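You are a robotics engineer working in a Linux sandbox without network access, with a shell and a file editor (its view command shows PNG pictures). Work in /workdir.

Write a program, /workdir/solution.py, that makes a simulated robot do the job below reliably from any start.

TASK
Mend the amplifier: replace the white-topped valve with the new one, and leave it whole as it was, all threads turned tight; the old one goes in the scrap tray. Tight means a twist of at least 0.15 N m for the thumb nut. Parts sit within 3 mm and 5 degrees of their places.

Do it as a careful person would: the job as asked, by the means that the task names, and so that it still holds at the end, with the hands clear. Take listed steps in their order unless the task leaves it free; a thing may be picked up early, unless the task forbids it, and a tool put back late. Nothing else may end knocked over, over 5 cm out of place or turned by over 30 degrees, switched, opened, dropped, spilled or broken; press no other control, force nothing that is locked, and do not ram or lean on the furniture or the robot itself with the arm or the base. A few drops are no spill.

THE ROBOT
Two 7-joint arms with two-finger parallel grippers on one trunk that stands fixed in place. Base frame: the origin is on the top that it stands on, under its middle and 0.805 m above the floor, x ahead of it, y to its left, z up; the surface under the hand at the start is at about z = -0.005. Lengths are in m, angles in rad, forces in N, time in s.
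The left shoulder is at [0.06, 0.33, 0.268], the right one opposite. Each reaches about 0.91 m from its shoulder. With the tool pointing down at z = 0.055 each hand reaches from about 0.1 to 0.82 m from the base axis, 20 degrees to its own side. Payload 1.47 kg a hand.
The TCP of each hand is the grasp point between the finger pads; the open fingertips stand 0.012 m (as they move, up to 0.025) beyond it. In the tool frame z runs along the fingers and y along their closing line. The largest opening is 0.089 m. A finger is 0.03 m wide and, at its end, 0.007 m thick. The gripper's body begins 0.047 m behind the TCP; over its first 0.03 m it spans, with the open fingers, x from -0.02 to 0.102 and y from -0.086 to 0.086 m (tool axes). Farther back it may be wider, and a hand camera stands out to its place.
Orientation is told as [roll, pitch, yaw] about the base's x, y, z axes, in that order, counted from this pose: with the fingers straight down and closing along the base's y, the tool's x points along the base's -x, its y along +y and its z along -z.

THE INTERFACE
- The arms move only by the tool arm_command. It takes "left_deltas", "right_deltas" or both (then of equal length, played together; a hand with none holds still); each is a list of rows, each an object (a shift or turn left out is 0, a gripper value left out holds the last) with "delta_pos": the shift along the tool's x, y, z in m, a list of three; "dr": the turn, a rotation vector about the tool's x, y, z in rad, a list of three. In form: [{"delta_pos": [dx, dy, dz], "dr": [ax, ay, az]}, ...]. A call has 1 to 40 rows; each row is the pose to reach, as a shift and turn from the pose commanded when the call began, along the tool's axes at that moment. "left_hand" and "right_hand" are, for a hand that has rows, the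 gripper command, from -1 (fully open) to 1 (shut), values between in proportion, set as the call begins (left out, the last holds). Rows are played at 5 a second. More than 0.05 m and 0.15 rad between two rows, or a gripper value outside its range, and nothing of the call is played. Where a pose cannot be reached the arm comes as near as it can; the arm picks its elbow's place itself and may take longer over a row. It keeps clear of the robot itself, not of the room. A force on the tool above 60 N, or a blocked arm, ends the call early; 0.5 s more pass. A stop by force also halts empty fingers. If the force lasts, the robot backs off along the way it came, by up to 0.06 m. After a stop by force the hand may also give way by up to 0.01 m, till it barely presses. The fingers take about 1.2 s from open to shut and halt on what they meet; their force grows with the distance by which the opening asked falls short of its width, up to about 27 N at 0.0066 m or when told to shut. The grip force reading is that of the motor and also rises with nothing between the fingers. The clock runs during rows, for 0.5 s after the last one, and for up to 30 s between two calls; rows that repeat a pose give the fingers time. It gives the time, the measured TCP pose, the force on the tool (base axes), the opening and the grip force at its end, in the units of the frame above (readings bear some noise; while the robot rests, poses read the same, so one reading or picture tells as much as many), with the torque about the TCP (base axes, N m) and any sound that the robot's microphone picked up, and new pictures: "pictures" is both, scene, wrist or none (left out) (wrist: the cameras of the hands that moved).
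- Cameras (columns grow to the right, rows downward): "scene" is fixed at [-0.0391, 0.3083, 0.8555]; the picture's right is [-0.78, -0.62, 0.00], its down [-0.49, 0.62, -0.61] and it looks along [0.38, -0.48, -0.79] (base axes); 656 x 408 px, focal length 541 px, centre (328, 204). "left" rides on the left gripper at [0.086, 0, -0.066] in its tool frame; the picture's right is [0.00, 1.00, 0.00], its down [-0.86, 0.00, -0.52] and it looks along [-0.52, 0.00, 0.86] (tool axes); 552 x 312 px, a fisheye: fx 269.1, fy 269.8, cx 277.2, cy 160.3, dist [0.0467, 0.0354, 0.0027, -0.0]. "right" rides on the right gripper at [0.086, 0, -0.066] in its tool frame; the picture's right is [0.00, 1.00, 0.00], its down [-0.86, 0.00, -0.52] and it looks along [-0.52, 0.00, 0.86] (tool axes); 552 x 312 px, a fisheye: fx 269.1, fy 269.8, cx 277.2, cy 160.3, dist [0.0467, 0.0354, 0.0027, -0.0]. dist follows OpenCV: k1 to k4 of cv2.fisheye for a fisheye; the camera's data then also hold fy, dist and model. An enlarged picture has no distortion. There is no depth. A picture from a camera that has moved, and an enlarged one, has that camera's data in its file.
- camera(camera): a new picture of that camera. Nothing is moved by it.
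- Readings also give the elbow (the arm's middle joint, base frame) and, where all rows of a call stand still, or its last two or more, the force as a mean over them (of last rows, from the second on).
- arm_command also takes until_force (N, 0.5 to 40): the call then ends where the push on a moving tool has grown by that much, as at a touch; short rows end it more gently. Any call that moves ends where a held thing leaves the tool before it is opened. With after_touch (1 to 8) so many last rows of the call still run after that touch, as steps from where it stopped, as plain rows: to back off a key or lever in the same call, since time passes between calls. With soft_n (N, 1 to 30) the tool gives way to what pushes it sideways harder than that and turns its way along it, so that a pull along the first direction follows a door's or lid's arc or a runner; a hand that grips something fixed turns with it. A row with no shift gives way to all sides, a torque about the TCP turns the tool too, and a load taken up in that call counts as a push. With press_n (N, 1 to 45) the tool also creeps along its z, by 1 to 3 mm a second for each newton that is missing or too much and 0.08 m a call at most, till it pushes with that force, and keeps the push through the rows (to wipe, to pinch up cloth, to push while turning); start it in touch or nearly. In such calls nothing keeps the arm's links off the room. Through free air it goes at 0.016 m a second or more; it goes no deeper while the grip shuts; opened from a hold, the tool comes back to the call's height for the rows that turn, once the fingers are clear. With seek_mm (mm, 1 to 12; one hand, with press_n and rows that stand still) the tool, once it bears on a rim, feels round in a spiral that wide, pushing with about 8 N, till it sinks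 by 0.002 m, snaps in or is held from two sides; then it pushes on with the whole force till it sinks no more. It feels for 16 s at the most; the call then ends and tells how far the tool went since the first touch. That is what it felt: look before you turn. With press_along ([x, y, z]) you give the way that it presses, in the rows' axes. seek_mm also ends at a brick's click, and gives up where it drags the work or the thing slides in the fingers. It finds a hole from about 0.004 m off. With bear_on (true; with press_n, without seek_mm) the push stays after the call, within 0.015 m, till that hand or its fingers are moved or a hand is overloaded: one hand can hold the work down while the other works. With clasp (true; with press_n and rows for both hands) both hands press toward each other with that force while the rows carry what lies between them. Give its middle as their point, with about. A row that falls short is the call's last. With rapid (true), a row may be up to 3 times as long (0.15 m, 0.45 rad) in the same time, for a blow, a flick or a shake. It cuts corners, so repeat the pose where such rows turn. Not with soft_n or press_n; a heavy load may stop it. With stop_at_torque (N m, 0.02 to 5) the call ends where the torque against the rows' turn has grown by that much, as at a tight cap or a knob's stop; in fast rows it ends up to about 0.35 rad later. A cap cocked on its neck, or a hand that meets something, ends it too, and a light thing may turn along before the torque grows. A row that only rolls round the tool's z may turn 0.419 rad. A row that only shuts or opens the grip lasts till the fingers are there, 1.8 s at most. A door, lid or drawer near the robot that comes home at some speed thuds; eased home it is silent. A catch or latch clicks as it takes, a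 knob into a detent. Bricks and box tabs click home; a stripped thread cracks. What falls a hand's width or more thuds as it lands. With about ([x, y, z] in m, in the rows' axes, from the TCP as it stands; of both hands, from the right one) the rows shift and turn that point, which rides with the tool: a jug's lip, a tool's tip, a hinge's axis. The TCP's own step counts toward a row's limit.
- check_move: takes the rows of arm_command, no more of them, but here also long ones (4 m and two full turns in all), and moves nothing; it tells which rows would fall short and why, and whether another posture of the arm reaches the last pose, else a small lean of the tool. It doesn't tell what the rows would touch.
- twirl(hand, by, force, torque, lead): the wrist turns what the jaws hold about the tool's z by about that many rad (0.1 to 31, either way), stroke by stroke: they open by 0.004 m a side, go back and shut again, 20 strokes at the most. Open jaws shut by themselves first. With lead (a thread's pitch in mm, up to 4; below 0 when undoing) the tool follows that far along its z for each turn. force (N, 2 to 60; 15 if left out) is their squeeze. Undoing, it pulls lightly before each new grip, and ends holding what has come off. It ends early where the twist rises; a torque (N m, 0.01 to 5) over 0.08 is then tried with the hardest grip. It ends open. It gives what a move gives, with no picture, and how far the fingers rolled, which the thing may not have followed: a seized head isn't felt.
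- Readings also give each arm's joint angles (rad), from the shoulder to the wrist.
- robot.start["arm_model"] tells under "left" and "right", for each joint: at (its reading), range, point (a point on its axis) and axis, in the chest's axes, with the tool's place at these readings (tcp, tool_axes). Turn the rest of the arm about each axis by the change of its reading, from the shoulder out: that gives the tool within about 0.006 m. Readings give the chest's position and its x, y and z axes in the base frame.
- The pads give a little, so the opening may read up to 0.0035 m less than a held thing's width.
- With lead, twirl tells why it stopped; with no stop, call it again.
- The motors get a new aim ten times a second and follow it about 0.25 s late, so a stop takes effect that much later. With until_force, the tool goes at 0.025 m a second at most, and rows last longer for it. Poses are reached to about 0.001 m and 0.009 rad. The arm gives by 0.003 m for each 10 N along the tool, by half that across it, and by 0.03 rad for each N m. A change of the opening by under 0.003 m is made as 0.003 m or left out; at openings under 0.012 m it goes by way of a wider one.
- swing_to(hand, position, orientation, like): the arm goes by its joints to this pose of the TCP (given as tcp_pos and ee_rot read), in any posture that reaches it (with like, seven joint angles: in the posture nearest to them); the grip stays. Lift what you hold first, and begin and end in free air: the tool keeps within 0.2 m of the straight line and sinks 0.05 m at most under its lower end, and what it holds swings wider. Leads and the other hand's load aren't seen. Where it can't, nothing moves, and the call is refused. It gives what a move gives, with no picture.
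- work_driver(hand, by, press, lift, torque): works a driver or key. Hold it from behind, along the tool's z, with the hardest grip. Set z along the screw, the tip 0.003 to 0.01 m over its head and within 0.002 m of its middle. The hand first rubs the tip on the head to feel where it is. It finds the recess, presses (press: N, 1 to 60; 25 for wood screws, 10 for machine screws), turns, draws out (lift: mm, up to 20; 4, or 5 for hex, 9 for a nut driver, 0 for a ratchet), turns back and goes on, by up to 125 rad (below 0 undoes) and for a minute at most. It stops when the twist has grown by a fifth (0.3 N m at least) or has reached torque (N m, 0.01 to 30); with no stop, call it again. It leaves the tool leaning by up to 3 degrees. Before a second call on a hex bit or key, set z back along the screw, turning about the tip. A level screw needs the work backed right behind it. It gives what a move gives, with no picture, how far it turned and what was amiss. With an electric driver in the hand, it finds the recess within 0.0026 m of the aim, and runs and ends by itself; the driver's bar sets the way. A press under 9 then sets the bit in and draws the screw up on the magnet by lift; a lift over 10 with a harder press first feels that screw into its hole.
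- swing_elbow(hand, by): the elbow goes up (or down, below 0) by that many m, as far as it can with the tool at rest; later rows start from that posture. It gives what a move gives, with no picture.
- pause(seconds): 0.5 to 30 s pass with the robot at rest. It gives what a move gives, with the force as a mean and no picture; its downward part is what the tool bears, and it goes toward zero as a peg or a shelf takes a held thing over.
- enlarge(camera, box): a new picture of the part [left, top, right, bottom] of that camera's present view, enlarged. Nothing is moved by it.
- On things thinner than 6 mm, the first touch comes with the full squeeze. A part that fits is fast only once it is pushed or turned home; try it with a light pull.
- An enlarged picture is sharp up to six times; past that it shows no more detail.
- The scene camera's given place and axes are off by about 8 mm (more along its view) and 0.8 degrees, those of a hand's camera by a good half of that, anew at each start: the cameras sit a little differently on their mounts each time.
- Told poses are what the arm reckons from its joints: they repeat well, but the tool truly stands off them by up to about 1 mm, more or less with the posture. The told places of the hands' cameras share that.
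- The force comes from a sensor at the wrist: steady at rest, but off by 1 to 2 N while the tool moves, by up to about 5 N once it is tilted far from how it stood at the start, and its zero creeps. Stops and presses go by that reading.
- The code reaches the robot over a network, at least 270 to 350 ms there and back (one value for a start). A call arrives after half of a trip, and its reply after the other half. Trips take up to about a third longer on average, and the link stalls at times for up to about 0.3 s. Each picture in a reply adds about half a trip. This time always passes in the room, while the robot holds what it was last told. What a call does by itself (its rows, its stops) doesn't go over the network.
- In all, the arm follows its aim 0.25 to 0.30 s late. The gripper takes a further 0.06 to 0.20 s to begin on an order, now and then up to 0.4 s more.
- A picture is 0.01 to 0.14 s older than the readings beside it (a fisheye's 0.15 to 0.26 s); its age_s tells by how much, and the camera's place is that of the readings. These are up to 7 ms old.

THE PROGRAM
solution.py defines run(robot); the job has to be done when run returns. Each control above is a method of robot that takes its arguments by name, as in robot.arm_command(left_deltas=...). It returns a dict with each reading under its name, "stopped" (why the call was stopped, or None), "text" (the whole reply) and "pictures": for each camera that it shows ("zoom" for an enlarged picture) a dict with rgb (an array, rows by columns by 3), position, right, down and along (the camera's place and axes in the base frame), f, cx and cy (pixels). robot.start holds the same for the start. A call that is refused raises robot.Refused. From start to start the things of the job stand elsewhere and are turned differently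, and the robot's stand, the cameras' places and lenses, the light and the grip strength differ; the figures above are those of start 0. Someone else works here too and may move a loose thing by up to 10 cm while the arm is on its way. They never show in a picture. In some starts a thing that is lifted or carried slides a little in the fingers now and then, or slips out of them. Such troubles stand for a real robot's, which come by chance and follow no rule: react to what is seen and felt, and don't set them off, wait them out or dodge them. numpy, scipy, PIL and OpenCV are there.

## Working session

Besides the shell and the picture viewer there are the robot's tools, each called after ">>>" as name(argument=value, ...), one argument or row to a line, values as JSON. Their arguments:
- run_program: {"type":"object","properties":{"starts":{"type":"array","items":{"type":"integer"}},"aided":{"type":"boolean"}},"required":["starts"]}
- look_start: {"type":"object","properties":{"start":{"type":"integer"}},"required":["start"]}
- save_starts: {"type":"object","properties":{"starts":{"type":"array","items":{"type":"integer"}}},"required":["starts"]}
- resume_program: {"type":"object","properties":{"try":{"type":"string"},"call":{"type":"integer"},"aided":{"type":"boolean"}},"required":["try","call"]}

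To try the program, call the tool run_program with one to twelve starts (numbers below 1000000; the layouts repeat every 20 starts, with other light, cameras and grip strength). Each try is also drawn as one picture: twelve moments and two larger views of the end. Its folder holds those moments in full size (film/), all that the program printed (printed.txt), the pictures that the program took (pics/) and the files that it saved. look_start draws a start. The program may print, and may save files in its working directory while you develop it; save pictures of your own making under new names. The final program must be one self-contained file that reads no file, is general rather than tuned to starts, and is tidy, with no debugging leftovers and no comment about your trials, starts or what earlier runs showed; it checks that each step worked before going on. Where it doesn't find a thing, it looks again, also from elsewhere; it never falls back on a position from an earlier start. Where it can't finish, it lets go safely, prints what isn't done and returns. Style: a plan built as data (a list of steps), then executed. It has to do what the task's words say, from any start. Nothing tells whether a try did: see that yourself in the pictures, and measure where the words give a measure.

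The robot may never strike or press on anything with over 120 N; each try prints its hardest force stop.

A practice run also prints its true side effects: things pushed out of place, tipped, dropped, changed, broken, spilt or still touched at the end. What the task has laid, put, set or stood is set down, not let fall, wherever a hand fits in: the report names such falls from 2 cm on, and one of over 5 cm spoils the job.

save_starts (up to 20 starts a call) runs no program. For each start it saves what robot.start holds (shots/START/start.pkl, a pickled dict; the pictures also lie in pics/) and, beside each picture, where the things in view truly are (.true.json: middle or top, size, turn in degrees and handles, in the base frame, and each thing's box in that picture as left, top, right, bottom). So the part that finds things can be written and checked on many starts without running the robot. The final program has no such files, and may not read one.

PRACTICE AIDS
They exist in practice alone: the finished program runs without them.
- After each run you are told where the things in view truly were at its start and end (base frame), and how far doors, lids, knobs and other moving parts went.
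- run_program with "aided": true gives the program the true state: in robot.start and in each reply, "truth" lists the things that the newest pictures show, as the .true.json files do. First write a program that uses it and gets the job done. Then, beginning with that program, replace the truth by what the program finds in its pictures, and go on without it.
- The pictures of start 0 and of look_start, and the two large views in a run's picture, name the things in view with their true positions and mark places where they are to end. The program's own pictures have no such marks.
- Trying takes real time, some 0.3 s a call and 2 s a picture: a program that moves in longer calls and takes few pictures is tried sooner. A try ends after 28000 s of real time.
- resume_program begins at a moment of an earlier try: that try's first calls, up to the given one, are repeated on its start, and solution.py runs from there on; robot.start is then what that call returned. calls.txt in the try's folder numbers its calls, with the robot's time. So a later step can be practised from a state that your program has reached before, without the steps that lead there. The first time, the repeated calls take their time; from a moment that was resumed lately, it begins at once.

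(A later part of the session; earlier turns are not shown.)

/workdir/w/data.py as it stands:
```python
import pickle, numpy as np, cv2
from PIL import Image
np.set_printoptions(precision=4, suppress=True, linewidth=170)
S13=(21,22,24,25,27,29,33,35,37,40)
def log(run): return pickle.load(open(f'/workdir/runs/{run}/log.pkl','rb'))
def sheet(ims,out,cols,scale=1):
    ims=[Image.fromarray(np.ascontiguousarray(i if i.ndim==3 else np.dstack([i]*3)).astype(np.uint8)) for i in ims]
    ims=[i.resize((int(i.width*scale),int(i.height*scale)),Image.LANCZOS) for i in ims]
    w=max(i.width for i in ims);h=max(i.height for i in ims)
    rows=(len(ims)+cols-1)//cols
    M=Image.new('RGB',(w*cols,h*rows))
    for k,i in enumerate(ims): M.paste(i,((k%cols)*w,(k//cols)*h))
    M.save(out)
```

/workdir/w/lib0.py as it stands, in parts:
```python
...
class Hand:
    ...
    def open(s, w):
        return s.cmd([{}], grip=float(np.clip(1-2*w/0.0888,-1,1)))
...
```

```bash
cd /workdir; sed -n 400,750p w/p5_job.py
```

```text
        require(self.see_held(), f'the {self.load.name} has moved in the fingers')

    def offer(self, entry, holes, depth):
        """Lowers the load's holes onto their studs from its entry pose, feeling round if it catches."""
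        for number, offset in enumerate(spiral(0.001, 2)):
            if number % 5 == 1:
                self.check_hold()
            goal = offset @ entry @ inv(self.held)
            self.arm.settle(shift(z=0.003) @ goal, apply(self.held, holes))
            self.arm.lower(0.004 + depth, 3, step=0.001)
            note('offer', origin(offset) * 1000, 'sunk', (goal[2, 3] - self.arm.tool[2, 3]) * 1000)  #D
            if goal[2, 3] - self.arm.tool[2, 3] > 0.6 * depth:
                return
            self.arm.move(shift(z=0.003) @ goal)
        raise Setback(f'the {self.load.name} does not go on')

    def recover(self):
        """Frees the hands after a setback: a load is put down, or noted as lost."""
        arm = self.arm
        if arm.stopped:
            self.foiled.append(arm.tool)
        arm.rest()
        free_z = self.free_z(arm.tool)
        if not (self.load and self.holds(self.load) and arm.back_off(free_z - arm.tool[2, 3])):
            if self.load:
                self.load.lying, self.load.lost, self.load = arm.tool @ self.held, True, None
            arm.grip(min(arm.width + 0.01, WIDEST))
            require(arm.back_off(free_z - arm.tool[2, 3]), 'the hand is caught')
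        if self.helper.tool[2, 3] < 0.35:
            self.park_helper()
        if self.load:
            self.park()

    # ---- cage and bar

    def take_off(self, name):
        part = self.parts[name]
        if part.lying is None or part.lost and self.is_home(part):
            self.take_stock()
            self.survey()
            pose = self.eye.see(part.shape, self.amp @ part.seat, 0.006, 0.03, 0.002)
            require(pose is not None, f'the {name} is not on its studs')
            if part.shape is BAR:
                self.bar_tint = hue_and_purity(self.eye.view.colour(pose @ shift(y=0.02), 0.008))
                self.bar_hole = self.eye.view.shows_hole(pose)
            self.seize(part, pose, top_grasp(part, pose))
            self.carry(part)
            rise = STUD_TOP - part.seat[2, 3] + part.height + 0.01
            require(not self.arm.lower(-rise, 12, step=0.005), f'the {name} is stuck')
            self.pass_via()
        elif part.lost:
            self.pick_up(part)
        if self.load:
            self.park()

    def turn_over(self, bar):
        """The right hand takes the bar by its end and turns it between the left hand's open fingers."""
        arm, helper = self.arm, self.helper
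        self.check_hold()
        self.travel(self.amp @ shift(-0.02, 0.02, 0.25) @ turn(x=-0.6) @ inv(self.held))
        end = arm.tool @ self.held @ shift(0, 0.003 - BAR.half[1], 0.001 - bar.height / 2)
        grasp = end @ turn(x=QUARTER) @ FLIP
        helper.travel(grasp @ shift(z=-0.05), self.amp[2, 3] + 0.35, bar.height + 0.02)
        try:
            require(not helper.feel(grasp, 4, 0.005), 'the right hand met something')
            helper.grip(0)
            require(helper.width > bar.height / 2, 'the right hand did not get hold of the bar')
            arm.grip(bar.width + 0.02)
            helper.move(grasp @ turn(z=QUARTER), grasp @ turn(z=np.pi))
        finally:
            arm.grip(0)
            helper.grip(bar.height + 0.02)
            helper.move(helper.aim @ shift(z=-0.06))
        self.park_helper()

    def put_on(self, name):
        part, arm = self.parts[name], self.arm
        if not part.lost:
            self.survey()
        elif self.is_home(part):
            return
        self.pick_up_straight(part)
        if part.shape is BAR and self.eye.view.shows_hole(part.lying) != self.bar_hole:
            self.turn_over(part)
        clear = self.amp @ shift(z=CLEAR + part.height)
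        self.travel(clear @ inv(self.held))
        self.check_hold()
        arm.move(clear @ inv(self.held))
        entry = self.amp @ shift(z=STUD_TOP + (part.height if part.shape is BAR else 0.002))
        require(not arm.feel(shift(z=0.004) @ entry @ inv(self.held), 4, 0.005), f'the {name} caught')
        self.offer(entry, [(0, y, 0) for y in (-STUD_Y, STUD_Y)], 0.006)
        self.set_down(self.amp @ part.seat)
        self.survey()
        require(self.is_home(part), f'the {name} is not home')

    def is_home(self, part):
        seat = self.amp @ part.seat
        self.travel(self.amp @ shift(z=STUD_TOP + 0.055) @ ACROSS, WIDEST)
        pose = self.eye.see(part.shape, seat, 0.006, 0.03, 0.003)
        part.lost = pose is None or norm(origin(pose) - origin(seat)) > 0.002
        if not part.lost:
            part.lying = part.breadth = None
        return not part.lost

    # ---- thumb nuts

    def sight_nut_on_stud(self, nut, wrist):
        seat = self.amp @ nut.seat
        self.travel(self.arm.with_wrist(shift(z=0.053) @ seat @ FLIP, wrist), 0.05)
        return self.sight_nut(shift(z=0.004) @ seat, 0.006, 0.006)

    def grip_nut(self, nut, wrist):
        """Takes hold of a nut that is on its stud; tells how high it stands over its seat."""
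        self.survey()
        top = self.sight_nut_on_stud(nut, wrist)
        top = self.arm.with_wrist(top @ FLIP, wrist) @ inv(ACROSS)
        self.seize(nut, top, top_grasp(nut, top))
        nut.lost = False
        return top[2, 3] - self.amp[2, 3] - NUT_TOP

    def nut_is_free(self):
        """Pulls lightly at the nut in the fingers."""
        arm, home = self.arm, self.arm.aim
        height = arm.tool[2, 3]
        arm.play([shift(z=0.0025) @ home] * 2)
        note('pull', (arm.tool[2, 3] - height) * 1000, arm.force)  #D
        if arm.tool[2, 3] - height > 0.0015 and not arm.lower(-0.018, 5, step=0.003):
            return True
        arm.move(home)
        return False

    def undo_nut(self, name):
        nut, arm = self.parts[name], self.arm
        if nut.lying is None:
            self.grip_nut(nut, -STROKE)
            for _ in range(12):
                arm.roll(2 * STROKE, LEAD, 0)
                if self.nut_is_free():
                    self.carry(nut)
                    self.pass_via()
                    break
                arm.roll(-2 * STROKE, 0, nut.width + 0.01)
            require(self.load, f'the {name} does not come off')
        elif nut.lost:
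            self.pick_up(nut)
        if self.load:
            self.park()

    def start_nut(self, name):
        """Sets a nut on the tip of its stud."""
        nut = self.parts[name]
        if not nut.lost:
            self.survey()
        self.pick_up_straight(nut)
        entry = self.amp @ level(nut.seat, STUD_TOP + nut.height)
        self.travel(shift(z=0.03) @ entry @ inv(self.held))
        stud = self.sight_stud(nut, 0.008)
        require(stud is not None, 'a stud is not to be seen')
        self.check_hold()
        self.offer(stud @ shift(z=nut.height), [(0, 0, -nut.height)], 0.005)
        self.set_down(shift(z=-0.005) @ entry)
        nut.lost = self.eye.see(NUT, nut.lying, 0.004, depth=0.003) is None
        require(not nut.lost, f'the {name} did not stay on its stud')
        nut.lying = None

    def tighten_nut(self, name):
        nut, arm = self.parts[name], self.arm
        left = self.grip_nut(nut, STROKE)
        while True:
            arm.play([arm.aim] * 4 + [shift(z=-0.001) @ arm.aim], 0)
            if arm.roll(-2 * STROKE, -LEAD, step=0.41 if left > 0.002 else 0.15, stop_at_torque=0.1):
                break
            left -= LEAD
            require(left > -0.002, f'the {name} does not take the thread')
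            arm.roll(2 * STROKE, 0.001, nut.width + 0.01)
        if arm.polar(arm.aim)[3] < -0.9:
            arm.roll(np.pi, 0, nut.width + 0.01)
            arm.grip(0)
        twists = [0, 0]
        while min(twists[-2:]) < TIGHT and len(twists) < 28:
            arm.roll(-0.06, 0)
            twists.append(arm.torque[2])
        note('twists', np.array(twists))  #D
        require(sorted(twists)[-2] >= 0.8 * TIGHT, f'the {name} does not come tight')
        arm.grip(nut.width + PLAY)
        top = self.sight_nut_on_stud(nut, arm.polar(arm.aim)[3])
        require(top[2, 3] - self.amp[2, 3] < NUT_TOP + 0.002, f'the {name} is tight short of its seat')

    # ---- valves

    def socket(self):
        """The frame of a valve that is home in the socket, its z towards the front."""
        place = self.amp @ shift(0, self.socket_y, SOCKET_TOP - FOOT)
        return place @ turn(z=0.25 - QUARTER) @ turn(x=QUARTER)

    def find_old_valve(self):
        self.survey()
        view = self.eye.look(self.amp @ shift(z=0.1), 0.02, 0.06)
        whiteness = [view.colour(self.amp @ shift(0, y, 0.1), 0.006).min() for y in SOCKETS_Y]
        note('white', np.array(whiteness))  #D
        require(max(whiteness) > 1.5 * np.median(whiteness), 'no valve has a white top')
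        self.socket_y = SOCKETS_Y[int(np.argmax(whiteness))]

    def hold_amplifier(self):
        """Presses on the chassis in front of the right stud, the right hand leaning out of the way."""
        tip = self.amp @ shift(-0.026, -0.108, CHASSIS_TOP)
        touch = tip @ turn(x=0.35) @ turn(z=QUARTER) @ FLIP @ shift(-0.013, 0, -FINGERTIP)
        self.helper.travel(touch @ shift(z=-0.12), self.amp[2, 3] + LOOKOUT, width=0)
        self.helper.aim = self.helper.tool
        require(not self.helper.feel(shift(z=0.006) @ touch, 6, 0.005), 'the right hand met something')
        require(self.helper.lower(0.012, 3, step=0.0005), 'the chassis was not felt')
        require(not all(self.helper.press(force, bear_on=True) for force in (18, 14, 10)),
                'the right hand does not bear on the chassis')

    def pull(self, valve):
        self.survey()
        grasp = valve_grasp(self.socket())
        self.travel(shift(z=0.055) @ grasp, valve.width + 0.01)
        self.hold_amplifier()
        self.seize(valve, self.socket(), grasp, valve.width + 0.01)
        require(not self.arm.lower(-0.025, 40, step=0.0015), 'the old valve is stuck')
        self.carry(valve)
        self.arm.lift(0.11)
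        self.park_helper()

    def lay_in_tray(self, tray):
        """Lays the valve that is held in the tray, pins first, with the hand towards the robot."""
        posts = [(shift(), (-0.03, 0, 0, 0, 1, 0.07)),
                 (shift(*self.helper.shoulder[:2]), (0, 0, 0, 0, 1, 0.11))]
        hand = hand_balls(self.load.width + PLAY)
        for _ in range(3):
            if tray.lost:
                self.find(tray)
            options, blocks = [], self.obstacles(self.load) + posts
            for droop in np.radians([2, 12, 22, 32, 42]):
                for bearing in np.radians(np.arange(120, 281, 10)):
                    rise = TRAY_FLOOR - TRAY_RIM + VALVE_RADIUS + 0.036 * np.sin(droop)
                    valve = (shift(*origin(tray.lying)) @ turn(z=bearing - QUARTER) @ shift(z=rise)
                             @ turn(x=droop))
                    tool = valve @ inv(self.held)
                    strain = max(0, np.arccos(-tool[2, 2]) - 0.9)
                    if clearance(tool, hand, blocks) > 0.002:
                        options.append((-droop - 2 * strain - 0.1 * abs(bearing - 3.4), tool, valve))
            tool, valve = self.choose(options)
            self.travel(shift(z=0.06) @ tool)
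            if self.confirm(tray):
                return self.set_down(valve, 0.025)
        raise Setback('the scrap tray does not stay where it is seen')

    def is_scrapped(self, valve, tray):
        self.find(valve)
        return apart(valve.lying, tray.lying) < 0.045

    def scrap_old_valve(self):
        valve, tray = self.parts['old valve'], self.parts['scrap tray']
        self.find(tray)
        if valve.lying is None:
            self.pull(valve)
        elif self.is_scrapped(valve, tray):
            return
        else:
            self.pick_up(valve)
        self.lay_in_tray(tray)
        require(self.is_scrapped(valve, tray), 'the old valve is not in the tray')

    def lay_new_valve_ready(self):
        """Moves the new valve to the free end of the mat, where the hand has room to lean."""
        self.take_stock()
        self.pick_up(self.parts['new valve'])
        self.park()

    def plug_new_valve(self):
        valve, arm = self.parts['new valve'], self.arm
        if valve.lost:
            self.lay_new_valve_ready()
        self.survey()
        socket = self.socket()
        over = shift(z=PIN_LENGTH + 0.004) @ socket
        self.take(valve, valve_grasp(valve.lying), valve.width + PLAY)
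        self.travel(shift(z=0.012) @ over @ inv(self.held))
        self.check_hold()
        arm.settle(over @ inv(self.held), apply(self.held, [(0, FOOT - PIN_LENGTH, 0)]))
        require(arm.lower(0.008, 3, step=0.0005), 'the socket was not felt')
        upright = arm.tool
        arm.press(12, seek_mm=4)
        note('seek', (upright[2, 3] - arm.tool[2, 3]) * 1000)  #D
        require(upright[2, 3] - arm.tool[2, 3] > 0.001, 'the pins do not find the socket')
        for force in (22, 32, 44):
            arm.move(at_height(upright, arm.aim[2, 3]))
            arm.press(force)
            pose = self.eye.see(VALVE, socket, 0.009, 0.03, proof=GRIPPED)
            if pose is not None and pose[2, 3] < socket[2, 3] + 0.0015:
                arm.settle(at_height(upright, arm.aim[2, 3] + force * GIVE))
                arm.grip(valve.width + 0.01)
                self.load = valve.lying = None
                return arm.back_off(0.06)
        raise Setback('the new valve does not go home')


PLAN = [
    ('move the right hand aside', Job.park_helper),
    ('find the amplifier and calibrate the camera', Job.calibrate),
    ('undo the left nut', Job.undo_nut, 'left nut'),
    ('undo the right nut', Job.undo_nut, 'right nut'),
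    ('take the cage off', Job.take_off, 'cage'),
    ('take the bar off', Job.take_off, 'bar'),
    ('find the white-topped valve', Job.find_old_valve),
    ('put the old valve in the scrap tray', Job.scrap_old_valve),
    ('lay the new valve ready', Job.lay_new_valve_ready),
    ('plug the new valve in', Job.plug_new_valve),
    ('put the bar on', Job.put_on, 'bar'),
    ('put the cage on', Job.put_on, 'cage'),
    ('set the right nut on', Job.start_nut, 'right nut'),
    ('tighten the right nut', Job.tighten_nut, 'right nut'),
    ('set the left nut on', Job.start_nut, 'left nut'),
    ('tighten the left nut', Job.tighten_nut, 'left nut'),
    ('see that the old valve is still in the tray', Job.scrap_old_valve),
    ('take the hands clear', Job.withdraw),
]
ATTEMPTS = 5


def attempt(robot, aim, *actions):
    """Runs actions in turn; tells whether all of them went as meant."""
    try:
        for action in actions:
            action()
    except (Setback, robot.Refused) as trouble:
        print(f'Setback while trying to {aim}: {trouble}')
        note('SETBACK', aim, trouble)  #D
        return False
    return True


def run(robot):
    job = Job(robot)
    for number, (aim, step, *things) in enumerate(PLAN):
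        if not checkpoint(job, number, aim): continue  #D
        action = partial(step, job, *things)
        tries = [[action]] + [[job.recover, action]] * (ATTEMPTS - 1)
        if not any(attempt(robot, aim, *actions) for actions in tries):
            attempt(robot, 'free the hands', job.recover)
            attempt(robot, 'take the hands clear', job.withdraw)
            print('Not done:', '; '.join(entry[0] for entry in PLAN[number:]))
            return
    print('The amplifier is mended and the old valve is in the scrap tray.')
```

```bash
cd /workdir; cat w/p3_vision.py; cat w/dev.py
```

```text
# ------------------------------------------------------------------------------------ seeing

def sample(image, pixels):
    pixels = pixels.astype(np.float32)
    return cv2.remap(image, pixels[..., 0], pixels[..., 1], cv2.INTER_LINEAR,
                     borderMode=cv2.BORDER_REPLICATE)


def told_pose(picture):
    pose = shift(*picture['position'])
    pose[:3, :3] = np.array([picture['right'], picture['down'], picture['along']]).T
    return pose


def is_red(rgb, share=0.48):
    return (rgb[..., 1] < share * rgb[..., 0]) & (rgb[..., 2] < (share + 0.14) * rgb[..., 0])


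def hue_and_purity(rgb):
    hsv = cv2.cvtColor(np.float32(rgb).reshape(-1, 1, 3), cv2.COLOR_RGB2HSV).reshape(np.shape(rgb))
    return np.radians(hsv[..., 0]), hsv[..., 1]


class View:
    """An enlarged picture of the hand's camera."""

    def __init__(self, eye, picture):
        self.eye = eye
        self.tool = told_pose(picture) @ inv(eye.MOUNT)
        self.rgb = np.asarray(picture['rgb'], np.float32)
        self.focal = picture['f']
        self.centre = np.array([picture['cx'], picture['cy']]) - 0.5

    @property
    def camera(self):
        return self.eye.camera_at(self.tool)

    def project(self, points):
        local = apply(inv(self.camera), points)
        return self.centre + self.focal * local[..., :2] / np.maximum(local[..., 2:], 1e-4)

    def shows(self, pixels, margin=2):
        size = np.array(self.rgb.shape[1::-1])
        return np.all((pixels > margin) & (pixels < size - 1 - margin), -1)

    def onto(self, plane, points):
        """Where the rays through these points meet the xy plane of a pose, in that frame."""
        lens, points = origin(inv(plane) @ self.camera), apply(inv(plane), points)
        return lens + (points - lens) * (lens[2] / (lens[2] - points[..., 2:]))

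    def flatten(self, plane, half, cell):
        """The picture as it lies in the xy plane of a pose, and which cells it covers."""
        x, y = np.meshgrid(*[np.arange(-n, n + 1) * cell for n in half])
        pixels = self.project(apply(plane, np.stack([x, y, 0 * x], -1)))
        blur = max(0.8, 0.4 * cell * self.focal / norm(origin(plane) - origin(self.camera)))
        return sample(cv2.GaussianBlur(self.rgb, (0, 0), blur), pixels), self.shows(pixels)

    def colour(self, pose, half):
        """The prevailing colour in a square round a pose."""
        return np.median(self.flatten(pose, (8, 8), half / 8)[0], axis=(0, 1))

    def shows_hole(self, pose):
        middle, *beside = [self.colour(pose @ shift(y=y), 0.002).sum() for y in (0, -0.009, 0.009)]
        return middle < 0.6 * min(beside)

    def patches(self, tint):
        """The rim of each large patch that has that tint, as points on the rays to it."""
        hue, purity = hue_and_purity(cv2.GaussianBlur(self.rgb, (0, 0), 1))
        mask = np.uint8((abs(wrap(hue - tint[0])) < 0.11) & (purity > 0.65 * tint[1]))
        rims = [rim[:, 0] for rim in cv2.findContours(mask, cv2.RETR_EXTERNAL, cv2.CHAIN_APPROX_NONE)[0]
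                if cv2.contourArea(rim) > 150]
        return [apply(self.camera, np.c_[(rim - self.centre) / self.focal, np.ones(len(rim))])
                for rim in rims]

    def streaks(self, plane, tint):
        """The poses of the long, narrow patches of a tint as they lie in the xy plane of a pose."""
        for rim in sorted(self.patches(tint), key=len, reverse=True):
            middle, size, degrees = cv2.minAreaRect(np.float32(self.onto(plane, rim)[:, :2]))
            if 0.06 < max(size) < 0.4 and min(size) < 0.4 * max(size) and norm(middle) < 0.25:
                angle = np.radians(degrees) + QUARTER * (size[0] > size[1])
                yield plane @ shift(*middle) @ turn(z=wrap(2 * angle) / 2)

    def slide(self, shape, guess, reach, cell, taken):
        """Slides a shape in its plane to where the edges run its way; gives score and pose."""
        outline = shape.outline(self, guess)
        points = self.onto(guess, apply(guess, outline[:, :3]))
        way = unit(self.onto(guess, apply(guess, outline[:, :3] + 1e-4 * outline[:, 3:])) - points)
        cells = np.round(points[:, :2] / cell).astype(int)
        half, spare = np.abs(cells).max(0), int(reach / cell)
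        kernel = np.zeros((2 * half[1] + 1, 2 * half[0] + 1, 2), np.float32)
        np.add.at(kernel, tuple((cells + half).T[::-1]),
                  np.c_[way[:, 1] ** 2 - way[:, 0] ** 2, -2 * way[:, 0] * way[:, 1]] / len(way))
        flat, covered = self.flatten(guess, half + spare, cell)
        dy, dx = np.gradient(cv2.GaussianBlur(np.log(flat + 25), (0, 0), 1), axis=(0, 1))
        xx, yy, xy = (dx * dx).sum(2), (dy * dy).sum(2), (dx * dy).sum(2)
        field = np.dstack([xx - yy, 2 * xy]) * (covered / (xx + yy + 0.03 ** 2))[..., None]
        scores = cv2.matchTemplate(field.astype(np.float32), kernel, cv2.TM_CCORR)
        for point, weight in shape.reds:
            x, y = np.clip(self.onto(guess, apply(guess, point))[:2] / cell + half, 0, 2 * half).astype(int)
            scores += weight * is_red(flat[y:y + 2 * spare + 1, x:x + 2 * spare + 1])
        for place in taken:
            spot = (self.onto(guess, origin(place))[:2] / cell + spare).astype(int).tolist()
            cv2.circle(scores, spot, int(np.clip(max(shape.half), 0.02, 0.036) / cell), 0, -1)
        _, score, _, best = cv2.minMaxLoc(scores)
        return score, guess @ shift(*(np.array(best) - spare) * cell)

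    def match(self, shape, guess, reach, twist=0.0, depth=0.0, tilt=0.0, taken=()):
        """The best score and pose of a shape, so far shifted, turned, raised and tipped at most.

        It is not looked for at places that are taken.
        """
        cell = shape.cell * (1 + 15 * reach + 5 * tilt)
        share = 2 * cell / max(shape.half)
        lens = origin(inv(guess) @ self.camera)
        guesses = [guess @ shift(*lens * rise / lens[2]) @ turn(z=angle) @ turn(x=tip)
                   for rise in spread(depth, share * lens[2])
                   for angle in spread(min(twist, shape.twist), share)
                   for tip in spread(tilt, share * lens[2] / max(shape.half))]
        return max((self.slide(shape, each, reach, cell, taken) for each in guesses),
                   key=lambda hit: hit[0])

    def trace(self, outline, pose, reach):
        """The edge next to each point of an outline: its pixel, its normal and its weight."""
        pixels = self.project(apply(pose, outline[:, :3]))
        way = unit(self.project(apply(pose, outline[:, :3] + 1e-4 * outline[:, 3:])) - pixels)
        normal = way[:, ::-1] * [1, -1]
        steps = np.arange(-reach - 1, reach + 1.01, 0.5)
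        across = steps[None, :, None] * normal[:, None]
        profile = np.mean([sample(self.rgb, (pixels + k * way)[:, None] + across)
                           for k in range(-3, 4)], 0)
        slope, steps = norm(profile[:, 4:] - profile[:, :-4], axis=2), steps[2:-2]
        best = (slope * np.exp(-0.5 * (steps / reach) ** 2)).argmax(1)
        peak = slope[np.arange(len(best)), best]
        mass = np.maximum(slope - 0.6 * peak[:, None], 1e-9) * (abs(steps - steps[best, None]) <= 2)
        offset = (mass * steps).sum(1) / mass.sum(1)
        contrast = peak / (norm(profile.mean(1), axis=1) + 40)
        weight = np.clip(contrast / 0.05 - 0.4, 0, 1) * self.shows(pixels, reach)
        return pixels + offset[:, None] * normal, normal, weight

    def gaps(self, outline, pose, edges):
        """How many pixels each point of an outline lies off its traced edge."""
        return ((self.project(apply(pose, outline[:, :3])) - edges[0]) * edges[1]).sum(1)

    def support(self, outline, pose):
        """The share of an outline that lies on edges."""
        edges = self.trace(outline, pose, 3)
        return np.mean(edges[2] * (abs(self.gaps(outline, pose, edges)) < 1.5))


def fit(sights, guess, slack, reaches=(8, 4, 2.5)):
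    """Draws a pose onto the edges in (view, outline) pairs; slack is its six-fold leeway."""
    slack, six = np.maximum(slack, 1e-6), np.zeros(6)
    for reach in reaches:
        traces = [view.trace(outline, guess @ nudge(six * slack), reach) for view, outline in sights]

        def misfit(trial):
            pose = guess @ nudge(trial * slack)
            gaps = np.concatenate([edges[2] * view.gaps(outline, pose, edges)
                                   for (view, outline), edges in zip(sights, traces)])
            return np.r_[gaps / np.sqrt(1 + (2 * gaps / reach) ** 2), 3 * trial]

        six = least_squares(misfit, six, max_nfev=20).x
    overlay(sights, guess @ nudge(six * slack))  #D
    return guess @ nudge(six * slack)


def fit_bar(views, tint, guess):
    """Fits the bar into the patches of its tint, whichever side of it is up.

    Gives the share of its outline that agrees, the pose of its top, and its breadth from above.
    """
    rims = [np.vstack([np.empty((0, 3)), *view.patches(tint)])[::4] for view in views]
    lenses = np.repeat([origin(view.camera) for view in views], [len(rim) for rim in rims], axis=0)
    rays = np.vstack(rims) - lenses

    def box(values):
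        middle = guess @ shift(*values[:3]) @ turn(z=values[3]) @ turn(x=values[4])
        return middle, np.array([values[5] / 2, BAR.half[1], np.interp(values[5], (0.008, 0.02), (0.007, 0.003))])

    def misses(values):
        """How far each ray passes outside the box."""
        middle, half = box(values)
        normals = unit(np.cross((rays @ middle[:3, :3])[:, None], np.eye(3)))
        return (abs((normals * apply(inv(middle), lenses)[:, None]).sum(2)) - abs(normals) @ half).max(1)

    def refine(pitch):
        values = np.array([0, 0, 0, 0, pitch, 0.015])
        for scale in (0.012, 0.004, 0.0012):
            values = least_squares(misses, values, loss='arctan', f_scale=scale,
                                   x_scale=[1, 1, 1, 10, 10, 0.3], max_nfev=30).x
        middle, half = box(values)
        corners = apply(middle, list(product(*zip(-half, half))))
        length = sum(cv2.arcLength(cv2.convexHull(np.float32(view.project(corners))), True) for view in views)
        agreement = 4 * np.sum(abs(misses(values)) < 0.001) / max(length, 2 * len(rays))
        return agreement, middle @ shift(z=half[2]), values[5]

    overlay([(view, BAR.edges) for view in views], max(map(refine, spread(0.5, 0.25)), key=lambda hit: hit[0])[1])  #D
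    return max(map(refine, spread(0.5, 0.25)), key=lambda hit: hit[0])


class Eye:
    """The camera on a hand, with what is known of how it truly sits."""
    MOUNT = shift(0.0868, -0.0012, -0.065) @ turn(-0.4258, -0.4258, 1.5284)

    def __init__(self, robot, arm):
        self.robot, self.arm = robot, arm
        self.lens = robot.start['pictures'][arm.side]
        self.error = np.zeros(6)            # of the camera on its mount
        self.sag = np.zeros(2)              # of the hand, about the base's x and y
        self.view = None                    # the latest

    def true_tool(self, tool):
        return tool @ turn(*tool[:2, :3].T @ self.sag)

    def camera_at(self, tool):
        return self.true_tool(tool) @ self.MOUNT @ nudge(self.error)

    def look(self, pose, half_x, half_y):
        """An enlarged picture that covers an oblong in the xy plane of a pose."""
        corners = [(x, y, 0) for x in (-half_x, half_x) for y in (-half_y, half_y)]
        rays = apply(inv(self.camera_at(self.arm.tool)) @ pose, corners)
        off_axis = np.arctan2(norm(rays[:, :2], axis=1), rays[:, 2])
        radius = self.lens['f'] * off_axis * np.polyval([*self.lens['dist'][::-1], 1], off_axis ** 2)
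        pixels = unit(rays[:, :2]) * radius[:, None] + [self.lens['cx'], self.lens['cy']]
        height, width = self.lens['rgb'].shape[:2]
        u, v = np.clip((pixels.min(0) + pixels.max(0)) / 2, 8, [width - 8, height - 8])
        half = np.clip(1.15 * np.abs(pixels - [u, v]).max(), width / 12, width / 2.5)
        u, rise = np.clip(u, half, width - half), min(half / 2, v, height - v)
        box = [int(u - half), int(v - rise), int(u + half), int(v + rise)]
        self.view = View(self, self.robot.enlarge(camera=self.arm.side, box=box)['pictures']['zoom'])
        return self.view

    def see(self, shape, guess, reach, twist=0.0, depth=0.0, tilt=0.0, proof=None):
        """The exact pose of a shape that is close to a guess, or None if it is not there."""
        view = self.look(guess, *np.add(shape.half, reach))
        pose = view.match(shape, guess, reach, twist, depth, tilt)[1]
        slack = [reach, reach, depth, tilt, tilt / 10, min(twist, shape.twist)]
        outline = shape.outline(view, pose)
        pose = fit([(view, outline)], pose, slack, (4, 2.5) if shape is STUD else (8, 4, 2.5))
        note('see', shape.half, view.support(outline, pose), (origin(inv(guess) @ pose) * 1000).round(2), (rotvec(inv(guess) @ pose) * 1000).round(), origin(pose))  #D
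        return pose if view.support(outline, pose) > (proof or shape.proof) else None

    def calibrate(self, sightings, tops, felt_z):
        """Finds the camera's true seat and the tops of the nuts from (nut, view, edges) sightings.

        Pictures can't tell the height of the camera from that of the nuts, so the first nut's
        height comes from a touch.
        """
        def misfit(values):
            self.error, self.sag = values[:6], values[6:8]
            tops = values[8:].reshape(2, 3)
            gaps = [edges[2] * view.gaps(NUT.edges, shift(*tops[nut]), edges)
                    * norm(origin(view.camera) - tops[nut]) / view.focal
                    for nut, view, edges in sightings]
            return 1000 * np.concatenate(gaps + [[10 * (tops[0, 2] - felt_z)], 0.1 * values[3:8]])

        best = least_squares(misfit, np.r_[np.zeros(8), origin(tops[0]), origin(tops[1])], x_scale=1e-3,
                             loss='soft_l1', f_scale=0.5).x
        spread = np.mean(np.abs(misfit(best)))
        note('calibration', best * 1000, spread)  #D
        require(spread < 0.4, 'the views of the nuts do not agree')
        return best[8:].reshape(2, 3)



# ======== development harness
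import pickle, time, traceback, base64
np.set_printoptions(precision=4, suppress=True, linewidth=200)
_N = [0]; _LOG = []; _OUT = open(OUTDIR + 'notes.txt', 'w'); _CLOCK = [0]
def note(*a):
    print(f'[{_N[0]} {_CLOCK[0]}]', *[round(float(x), 4) if isinstance(x, (float, np.floating)) else x for x in a], file=_OUT, flush=True)
def track(arm, goal, manner):
    known = ('clock', 'left_', 'right_', 'chest', 'left joints allow', 'right joints allow', 'stops so far')
    extra = [l[:230] for l in arm.text.split('\n') if not l.startswith(known)]
    note('   .', arm.side[0], origin(arm.tool), 'e', ((origin(arm.tool) - origin(goal)) * 1000).round(1), (rotvec(arm.tool @ inv(goal)) * 1000).round(), 'w', arm.width, 'F', arm.force, 'T', arm.torque,
         'q', np.round(_LOG[-1][2].get(arm.side + '_joint angles'), 1), {k: v for k, v in manner.items() if 'hand' not in k} or '', extra or '')
_OV = [0]
def overlay(sights, pose):
    for view, outline in sights:
        im = np.clip(255 * (view.rgb / 255) ** 0.7, 0, 255).astype(np.uint8)[..., ::-1].copy()
        for u in view.project(apply(pose, outline[:, :3])):
            if np.abs(u).max() < 2000: cv2.circle(im, tuple(np.round(u).astype(int).tolist()), 1, (0, 255, 0), -1)
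        _OV[0] += 1
        cv2.putText(im, f'{_N[0]}', (5, 25), 0, 0.8, (0, 255, 255), 2)
        cv2.imwrite(OUTDIR + f'ov_{_N[0]:04d}_{_OV[0]:03d}.jpg', im)
def _state(job):
    d = {k: v for k, v in vars(job).items() if k not in ('robot', 'arm', 'helper', 'eye', 'parts', 'load')}
    return dict(job=d, parts={n: p.lying for n, p in job.parts.items()}, flags={n: (p.lost, p.breadth) for n, p in job.parts.items()}, eye=(job.eye.error, job.eye.sag), aims=(job.arm.aim, job.helper.aim), call=_N[0], start=_START[0])
_STATES = {}; _START = [None]; _GO = [RESUME is None]
def checkpoint(job, number, aim):
    if not _GO[0]:
        if aim != RESUME[0]: return False
        _GO[0] = True; s = pickle.loads(base64.b64decode(RESUME[1]))
        vars(job).update(s['job']); job.eye.error, job.eye.sag = s['eye']; job.arm.aim, job.helper.aim = s['aims']
        for n, p in s['parts'].items(): job.parts[n].lying = p
        for n, p in s.get('flags', {}).items(): job.parts[n].lost, job.parts[n].breadth = p
        if s.get('lost'):
            job.arm.aim = job.arm.tool; p = job.parts[s['lost']]; p.lying, p.lost = job.arm.tool @ inv(ACROSS), True; job.recover()
    _STATES[aim] = pickle.loads(pickle.dumps(_state(job))); pickle.dump(_STATES, open(OUTDIR + 'states.pkl', 'wb'))
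    note('=====', aim)
    if STOP and aim in STOP: raise SystemExit
    return True
class _Rec:
    def __init__(s, robot):
        s._r = robot; s._t = time.time() + BUDGET; s.start = dict(robot.start); s.Refused = robot.Refused
        if RESUME:
            old = pickle.loads(base64.b64decode(RESUME[1])); _N[0] = old['call']; _START[0] = old['start']
            s.start['arm_model'] = old['start']['arm_model']; s.start.setdefault('chest position', old['start']['chest position'])
            s.start['pictures'] = {'left': dict(old['start']['lens'], rgb=np.zeros((312, 552, 3)))}
            if 'left_tcp_pos' not in s.start: s.start.update({k: v for k, v in s.pause(seconds=0.5).items() if k != 'pictures'})
        else:
            _START[0] = {'arm_model': s.start['arm_model'], 'chest position': s.start['chest position'], 'lens': {k: v for k, v in s.start['pictures']['left'].items() if k != 'rgb'}}
        _LOG.append(('start', {}, s._slim(s.start)))
    def _slim(s, r):
        r = dict(r); r['pictures'] = {c: {k: v for k, v in p.items() if k != 'rgb'} for c, p in (r.get('pictures') or {}).items()}; r['n'] = _N[0]; return r
    def __getattr__(s, name):
        def call(**kw):
            if _N[0] > 2500 or time.time() > s._t: raise SystemError('budget')
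            r = getattr(s._r, name)(**kw); _N[0] += 1; _CLOCK[0] = r.get('clock', _CLOCK[0])
            _LOG.append((name, {k: v for k, v in kw.items() if 'deltas' not in k}, s._slim(r)))
            return r
        return call
_run = run
def run(robot):
    global RESUME
    t = time.time()
    if RESUME: RESUME = RESUME[min(RESUME, key=lambda c: abs(c - robot.start['clock']))]
    try: _run(_Rec(robot))
    except SystemExit: pass
    except Exception: print(traceback.format_exc()[-900:]); note(traceback.format_exc())
    pickle.dump(_LOG, open(OUTDIR + 'log.pkl', 'wb')); print('calls', _N[0], 'clock', _CLOCK[0], 'wall', round(time.time() - t), 'cpu', round(time.process_time()))

# ---- test drops: DROP = {part name: [which carried travel]}, LEAVE: do not recover
_travel = Job.travel; _DROPPED = {}
class _Left(Exception): pass
def _report(job, name):
    r = job.eye.robot.camera(camera='left')
    key = {'cage': 'valve cage', 'bar': 'keeper', 'old valve': 'white', 'new valve': 'new valve'}.get(name, 'nut')
    for t in r.get('truth') or []:
        if key in t['name']: note('DROP', name, 'amp frame', apply(inv(job.amp), t['centre']).round(3), t.get('yaw'), 'tilt', t.get('tilt'), t.get('foot_top_z'))
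def _dropping(job, pose, width=None):
    part = job.load
    if part and apart(pose, job.arm.aim) > 0.05:
        _DROPPED[part.name] = _DROPPED.get(part.name, 0) + 1
        seed = int(abs(job.eye.error[0]) * 1e9) % 100003 + SALT
        plan = DROP[seed % len(DROP)] if DROP else {}
        if plan.get(part.name) == _DROPPED[part.name]:
            rng = np.random.default_rng(seed + len(part.name))
            height = job.free_z(job.arm.aim, pose)
            up, over = [shift(z=max(0, height - end[2, 3])) @ end for end in (job.arm.aim, pose)]
            path = job.arm.route([up, over], 0.01, 0.05); share = rng.uniform(*SHARE); share = share if apart(pose, job.amp) > 0.12 else 1 - share
            job.arm.play(path[:1 + int(share * len(path))]); job.arm.grip(WIDEST); job.eye.robot.pause(seconds=2)
            note('DROP', part.name, 'share', share, 'at', origin(inv(job.amp) @ job.arm.tool).round(3))
            here = job.arm.aim; job.arm.lift(0.07); _report(job, part.name)
            if LEAVE: raise _Left
            job.arm.move(shift(z=0.03) @ here); job.arm.grip(0)
            raise Setback('test drop')
    _travel(job, pose, width)
Job.travel = _dropping
_attempt = attempt
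def attempt(robot, aim, *actions):
    try: return _attempt(robot, aim, *actions)
    except _Left:
        job = actions[-1].args[0]; job.load.lying = job.amp @ job.load.parking; job.load = None; job.take_stock = lambda: None
        return True
```

```bash
cd /workdir; ls runs | tail -15; cat w/off.py | head -80; python3 - <<'E'
import pickle, numpy as np
np.set_printoptions(precision=3, suppress=True, linewidth=200)
L=pickle.load(open('runs/025_start187/log.pkl','rb'))
m=L[0][2]['arm_model']['left']
for k,v in m.items(): print(k, np.array(v))
print([k for k in L[5][2].keys()])
E
```

```text
020_start166
021_start145
022_start139
023_start148
024_start157
025_start165
025_start168
025_start169
025_start172
025_start173
025_start176
025_start178
025_start181
025_start187
025_start190
"""offline access to a run: M = module, views by call number"""
import sys,os,pickle,types,numpy as np,cv2
sys.path.insert(0,'/workdir/w')
from data import sheet
import build
from PIL import Image
os.makedirs('/tmp/o',exist_ok=True); os.system('rm -f /tmp/o/*')
M=types.ModuleType('M'); sys.modules['M']=M; exec(compile(build.dev(outdir='/tmp/o/'),'dev','exec'),M.__dict__)
globals().update({k:v for k,v in vars(M).items() if not k.startswith('__')})
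class Run:
    def __init__(s,name):
        s.name=name; s.dir=f'/workdir/runs/{name}/'; s.log=pickle.load(open(s.dir+'log.pkl','rb')); s.states=pickle.load(open(s.dir+'states.pkl','rb'))
        s.by={r['n']:(n,k,r) for n,k,r in s.log}; s.n0=s.log[0][2]['n']
        last=list(s.states.values())[-1]; s.eye=Eye.__new__(Eye); s.eye.error,s.eye.sag=last['eye']; s.amp=last['job']['amp']
        s.zooms=[r['n'] for n,k,r in s.log if n=='enlarge']
        s.files=dict(zip(s.zooms,sorted([f for f in os.listdir(s.dir+'pics') if f.endswith('zoom.png')],key=lambda f:int(f.split('_')[0]))[-len(s.zooms):]))
    def view(s,n):
        M._N[0]=n
        return View(s.eye,dict(s.by[n][2]['pictures']['zoom'],rgb=np.array(Image.open(s.dir+'pics/'+s.files[n]).convert('RGB'))))
    def step(s,aim):
        ks=list(s.states); a=s.states[aim]['call']; i=ks.index(aim); b=s.states[ks[i+1]]['call'] if i+1<len(ks) else 1e9
        return [n for n in s.zooms if a<n<=b]
    def truth(s,n,name): return [t for t in s.by[n][2].get('truth') or [] if name in t['name']]
def bright(im): return np.clip(255*(np.asarray(im,float)/255)**0.65,0,255).astype(np.uint8)
def grid(view,plane,half,cell,every):
    im,cov=view.flatten(plane,(np.array(half)/cell).astype(int),cell); im=bright(im*cov[...,None]); h,w=im.shape[:2]; k=every/cell; o=im.copy()
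    for i in range(-int(w/2/k),int(w/2/k)+1): cv2.line(o,(int(w//2+i*k),0),(int(w//2+i*k),h),(0,255,0) if i%5 else (255,255,0),1)
    for i in range(-int(h/2/k),int(h/2/k)+1): cv2.line(o,(0,int(h//2+i*k)),(w,int(h//2+i*k)),(0,255,0) if i%5 else (255,255,0),1)
    return (0.75*im+0.25*o).astype(np.uint8)
def ovs(d='/tmp/o/',sel=None):
    return [cv2.imread(d+f)[...,::-1] for f in sorted(os.listdir(d)) if f.startswith('ov_') and (sel is None or sel(int(f[3:7])))]
at [ 1.211 -0.626 -0.482  2.021 -0.277  1.687 -2.365]
range [[-3.054  3.054]
 [-2.025  2.059]
 [-3.054  3.054]
 [-0.052  3.159]
 [-3.054  3.054]
 [-1.658  3.107]
 [-3.054  3.054]]
point [[ 0.06   0.33   0.   ]
 [ 0.06   0.33   0.   ]
 [-0.001  0.491  0.237]
 [ 0.036  0.464  0.265]
 [ 0.287  0.246  0.378]
 [ 0.287  0.246  0.378]
 [ 0.341  0.193  0.281]]
axis [[ 0.     0.    -1.   ]
 [ 0.936  0.352  0.   ]
 [ 0.206 -0.548 -0.811]
 [ 0.697  0.664 -0.271]
 [-0.708  0.697 -0.115]
 [ 0.701  0.713  0.   ]
 [ 0.001 -0.001  1.   ]]
slides [False False False False False False False]
tcp [0.341 0.193 0.131]
tool_axes [[-1.     0.     0.001]
 [ 0.     1.     0.001]
 [-0.001  0.001 -1.   ]]
['stopped', 'text', '1.05 times; it has an f, cx and cy of its own', 'truth', 'pictures', 'n']
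```

```bash
cd /workdir; cat > w/qh.py <<'E'
import pickle, numpy as np, sys
np.set_printoptions(precision=2, suppress=True, linewidth=200)
L=pickle.load(open(f'runs/{sys.argv[1]}/log.pkl','rb'))
a,b=int(sys.argv[2]),int(sys.argv[3]); last=None
for n,k,r in L:
    if a<=r['n']<=b and 'left_joint angles' in r:
        q=np.array(r['left_joint angles'])
        if last is not None and abs(q-last).max()<float(sys.argv[4] if len(sys.argv)>4 else 0.15): continue
        last=q
        print(r['n'],n[:5],np.array(r['left_tcp_pos']),np.array(r['left_ee_rot']),'q',q,'elb',np.array(r['left_elbow']), (r['stopped'] or '')[:30])
E
python3 w/qh.py 025_start187 0 270 0.3| head -70
```

```text
0 start [0.34 0.19 0.4 ] [0. 0. 0.] q [ 1.21 -0.62 -0.48  2.02 -0.28  1.69 -2.37] elb [0.04 0.46 0.53] 
6 arm_c [0.33 0.1  0.27] [0.   0.   1.64] q [ 0.93 -0.43 -0.19  2.31 -0.08  1.25 -0.72] elb [0.02 0.4  0.56] 
9 arm_c [0.32 0.19 0.2 ] [-0.    0.01  0.38] q [ 1.07 -0.66 -0.51  2.63 -0.33  1.13 -1.96] elb [0.01 0.47 0.53] 
11 arm_c [0.32 0.18 0.2 ] [0.   0.   1.88] q [ 0.74 -0.59 -0.21  2.64 -0.13  1.08 -0.63] elb [-0.02  0.42  0.54] 
13 arm_c [0.32 0.19 0.2 ] [ 0.   0.  -2.9] q [ 0.43 -0.59  0.07  2.65  0.04  1.08  0.71] elb [-0.05  0.38  0.54] 
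15 arm_c [0.31 0.18 0.2 ] [ 0.    0.   -1.41] q [ 0.12 -0.64  0.36  2.65  0.24  1.11  2.04] elb [-0.08  0.33  0.53] 
17 arm_c [0.33 0.1  0.2 ] [0.   0.   1.64] q [ 0.79 -0.36 -0.07  2.48 -0.03  1.02 -0.78] elb [0.02 0.37 0.56] 
33 arm_c [0.31 0.18 0.2 ] [0.   0.   0.36] q [ 0.9  -0.63 -0.34  2.64 -0.22  1.12 -2.06] elb [-0.01  0.44  0.53] 
41 arm_c [0.32 0.18 0.17] [ 0.   -0.   -1.41] q [ 0.01 -0.61  0.5   2.71  0.33  1.01  1.98] elb [-0.07  0.31  0.53] 
44 arm_c [0.32 0.18 0.17] [0.   0.   0.36] q [ 0.89 -0.58 -0.36  2.72 -0.23  0.99 -2.06] elb [-0.    0.43  0.54] 
45 arm_c [0.32 0.18 0.17] [ 0.    0.   -1.41] q [ 0.01 -0.61  0.49  2.71  0.33  1.01  1.98] elb [-0.07  0.31  0.53] 
48 arm_c [0.32 0.18 0.17] [0.   0.   0.36] q [ 0.91 -0.58 -0.38  2.71 -0.24  0.99 -2.05] elb [0.   0.44 0.54] 
49 arm_c [0.32 0.18 0.17] [ 0.    0.   -1.41] q [ 0.   -0.62  0.5   2.71  0.33  1.02  1.98] elb [-0.07  0.3   0.53] 
52 arm_c [0.32 0.18 0.17] [0.   0.   0.37] q [ 0.92 -0.58 -0.38  2.71 -0.25  0.99 -2.05] elb [0.   0.44 0.54] 
53 arm_c [0.32 0.18 0.17] [-0.   -0.   -1.41] q [ 0.01 -0.62  0.5   2.71  0.33  1.02  1.98] elb [-0.07  0.31  0.53] 
56 arm_c [0.32 0.18 0.17] [ 0.   -0.    0.37] q [ 0.92 -0.59 -0.38  2.71 -0.25  1.   -2.04] elb [0.   0.44 0.54] 
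57 arm_c [0.32 0.18 0.17] [-0.   -0.01 -1.41] q [ 0.01 -0.62  0.49  2.7   0.33  1.02  1.97] elb [-0.07  0.31  0.53] 
60 arm_c [0.32 0.18 0.17] [-0.    0.    0.36] q [ 0.92 -0.59 -0.38  2.71 -0.25  1.   -2.05] elb [0.   0.44 0.54] 
61 arm_c [0.32 0.18 0.17] [ 0.    0.   -1.41] q [ 0.01 -0.62  0.5   2.7   0.33  1.02  1.97] elb [-0.07  0.31  0.53] 
64 arm_c [0.32 0.18 0.17] [ 0.   -0.    0.37] q [ 0.92 -0.59 -0.38  2.71 -0.25  1.   -2.04] elb [0.   0.44 0.54] 
65 arm_c [0.32 0.18 0.17] [-0.    0.   -1.42] q [ 0.01 -0.62  0.5   2.7   0.33  1.03  1.97] elb [-0.07  0.31  0.53] 
68 arm_c [0.32 0.18 0.17] [-0.    0.    0.36] q [ 0.92 -0.59 -0.39  2.71 -0.25  1.   -2.05] elb [0.   0.44 0.54] 
69 arm_c [0.32 0.18 0.17] [-0.    0.   -1.41] q [ 0.01 -0.62  0.5   2.7   0.33  1.03  1.97] elb [-0.07  0.31  0.53] 
72 arm_c [0.31 0.18 0.2 ] [0.   0.   1.66] q [ 0.69 -0.6  -0.15  2.65 -0.1   1.09 -0.87] elb [-0.03  0.42  0.54] 
89 arm_c [0.32 0.26 0.14] [-0.01  0.01 -1.79] q [-0.09 -0.65  0.38  2.83  0.27  0.95  1.4 ] elb [-0.08  0.3   0.53] 
93 arm_c [0.32 0.26 0.07] [-0.01  0.01 -1.79] q [-0.1  -0.41  0.45  2.93  0.3   0.61  1.41] elb [-0.01  0.3   0.56] 
107 arm_c [0.39 0.37 0.15] [0.   0.   1.66] q [ 0.36 -0.4  -0.47  2.64 -0.23  0.88 -1.41] elb [0.   0.38 0.56] 
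108 arm_c [0.39 0.37 0.06] [0.   0.   1.66] q [ 0.4  -0.14 -0.54  2.73 -0.15  0.54 -1.49] elb [0.07 0.35 0.56] 
115 arm_c [0.32 0.1  0.2 ] [-0.    0.    1.66] q [ 0.64 -0.39  0.08  2.49  0.03  1.04 -0.79] elb [0.01 0.36 0.56] 
118 arm_c [0.33 0.02 0.2 ] [ 0.   -0.    0.04] q [ 0.87 -0.17 -0.02  2.29 -0.    1.02 -2.25] elb [0.06 0.33 0.57] 
126 arm_c [0.33 0.02 0.17] [ 0.    0.   -1.75] q [ 0.55 -0.12  0.3   2.35  0.04  0.91  2.21] elb [0.06 0.31 0.56] 
129 arm_c [0.33 0.02 0.17] [0.   0.   0.03] q [ 0.88 -0.12 -0.03  2.35 -0.    0.91 -2.25] elb [0.07 0.32 0.56] 
130 arm_c [0.33 0.02 0.17] [ 0.    0.   -1.74] q [ 0.56 -0.12  0.29  2.35  0.04  0.91  2.22] elb [0.06 0.31 0.56] 
133 arm_c [0.33 0.02 0.17] [-0.    0.    0.04] q [ 0.9  -0.12 -0.05  2.35 -0.01  0.91 -2.25] elb [0.07 0.32 0.57] 
134 arm_c [0.33 0.02 0.17] [-0.    0.   -1.75] q [ 0.57 -0.12  0.28  2.34  0.04  0.92  2.22] elb [0.06 0.31 0.56] 
137 arm_c [0.33 0.02 0.17] [0.   0.   0.03] q [ 0.9  -0.12 -0.04  2.35 -0.01  0.92 -2.25] elb [0.07 0.32 0.56] 
138 arm_c [0.33 0.02 0.17] [ 0.    0.   -1.75] q [ 0.57 -0.12  0.28  2.35  0.04  0.92  2.22] elb [0.06 0.31 0.57] 
141 arm_c [0.33 0.02 0.17] [0.   0.   0.03] q [ 0.9  -0.12 -0.04  2.35 -0.01  0.92 -2.25] elb [0.07 0.32 0.57] 
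142 arm_c [0.33 0.02 0.17] [ 0.    0.   -1.74] q [ 0.56 -0.13  0.29  2.34  0.04  0.92  2.22] elb [0.06 0.31 0.56] 
145 arm_c [0.33 0.02 0.17] [0.   0.   0.04] q [ 0.91 -0.12 -0.05  2.35 -0.01  0.92 -2.24] elb [0.07 0.32 0.57] 
146 arm_c [0.33 0.02 0.17] [ 0.    0.   -1.75] q [ 0.57 -0.13  0.28  2.35  0.04  0.92  2.22] elb [0.06 0.31 0.56] 
149 arm_c [0.32 0.18 0.2 ] [0.   0.   1.66] q [ 0.92 -0.63 -0.36  2.64 -0.23  1.11 -0.75] elb [-0.01  0.45  0.53] 
151 arm_c [0.39 0.33 0.15] [0.   0.   1.66] q [ 0.8  -0.49 -0.78  2.62 -0.43  0.92 -1.14] elb [0.01 0.43 0.54] 
152 arm_c [0.39 0.33 0.06] [0.   0.   1.66] q [ 0.91 -0.2  -0.95  2.72 -0.3   0.55 -1.25] elb [0.08 0.38 0.56] 
161 arm_c [0.32 0.1  0.2 ] [0.01 0.01 1.65] q [ 1.03 -0.41 -0.3   2.49 -0.12  1.04 -0.67] elb [0.04 0.4  0.56] 
173 arm_c [0.26 0.67 0.21] [ 0.01 -0.   -3.06] q [ 0.33 -0.67 -1.17  2.29 -0.65  1.23 -0.41] elb [-0.08  0.43  0.51] 
179 arm_c [0.27 0.67 0.11] [ 0.01 -0.   -3.06] q [ 0.49 -0.59 -1.49  2.43 -0.76  0.94 -0.38] elb [-0.05  0.45  0.51] 
183 arm_c [0.35 0.4  0.27] [ 0.   -0.    2.48] q [ 0.59 -0.79 -0.61  2.43 -0.42  1.42 -0.47] elb [-0.07  0.45  0.51] 
187 arm_c [0.22 0.66 0.27] [ 0.   -0.   -2.91] q [ 0.16 -0.81 -0.96  2.23 -0.64  1.48 -0.31] elb [-0.12  0.4   0.49] 
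190 arm_c [0.32 0.1  0.2 ] [0.   0.   1.66] q [ 1.11 -0.41 -0.36  2.49 -0.16  1.05 -0.63] elb [0.04 0.4  0.56] 
203 arm_c [0.32 0.1  0.2 ] [ 0.   -0.    2.46] q [ 0.96 -0.39 -0.23  2.5  -0.1   1.03  0.12] elb [0.03 0.39 0.56] 
205 arm_c [0.31 0.44 0.15] [ 0.   -0.   -3.06] q [ 0.31 -0.75 -0.72  2.78 -0.55  1.04  0.12] elb [-0.09  0.41  0.51] 
206 arm_c [0.31 0.44 0.06] [ 0.   -0.   -3.06] q [ 0.38 -0.45 -0.93  2.88 -0.62  0.64  0.11] elb [-0.02  0.41  0.54] 
215 arm_c [0.32 0.1  0.2 ] [ 0.   -0.01  1.66] q [ 1.19 -0.41 -0.43  2.48 -0.2   1.05 -0.6 ] elb [0.05 0.41 0.55] 
219 arm_c [ 0.32 -0.06  0.27] [ 0.01 -0.01  1.25] q [ 1.34 -0.03 -0.35  1.95 -0.01  1.24 -0.89] elb [0.09 0.29 0.56] 
223 arm_c [0.32 0.1  0.2 ] [ 0.01 -0.    1.66] q [ 1.19 -0.41 -0.44  2.48 -0.19  1.05 -0.6 ] elb [0.05 0.41 0.56] 
226 arm_c [0.31 0.1  0.16] [ 0.   -0.48  0.33] q [ 1.33 -0.42 -0.33  2.71 -0.81  0.9  -1.25] elb [0.06 0.41 0.56] 
245 arm_c [ 0.21 -0.06  0.17] [0.01 0.87 2.09] q [ 1.69 -0.37 -0.59  2.72 -2.25  0.24  2.16] elb [0.1  0.39 0.56] 
246 arm_c [ 0.21 -0.06  0.1 ] [0.01 0.87 2.09] q [ 1.98 -0.12 -0.79  2.7  -2.69  0.38  2.74] elb [0.09 0.31 0.56] 
249 arm_c [ 0.21 -0.06  0.04] [0.01 0.87 2.09] q [ 1.58  0.11 -0.31  2.68 -2.85  0.51  3.06] elb [0.07 0.25 0.55] stopped in row 29 (left hand):
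252 arm_c [ 0.24 -0.02  0.27] [0.   0.01 1.13] q [-1.12 -0.51  1.82  1.65 -2.64 -1.38  1.77] elb [0.04 0.17 0.52] 
256 arm_c [0.35 0.4  0.27] [0.   0.   2.48] q [-1.17 -0.12  0.85  2.   -3.05 -1.22  2.12] elb [0.1  0.32 0.56] 
260 arm_c [0.23 0.65 0.27] [ 0.01 -0.   -2.96] q [-3.07 -0.52  1.55  1.83 -2.62 -1.37  1.68] elb [0.21 0.37 0.52] 
264 arm_c [0.35 0.4  0.27] [-0.01  0.    2.47] q [-1.94 -0.64  1.17  2.05 -2.55 -1.4   1.5 ] elb [0.16 0.2  0.51] 
268 arm_c [0.22 0.65 0.27] [-0.01  0.01 -2.95] q [-3.06 -0.55  1.51  1.83 -2.58 -1.38  1.65] elb [0.21 0.37 0.52] 
```

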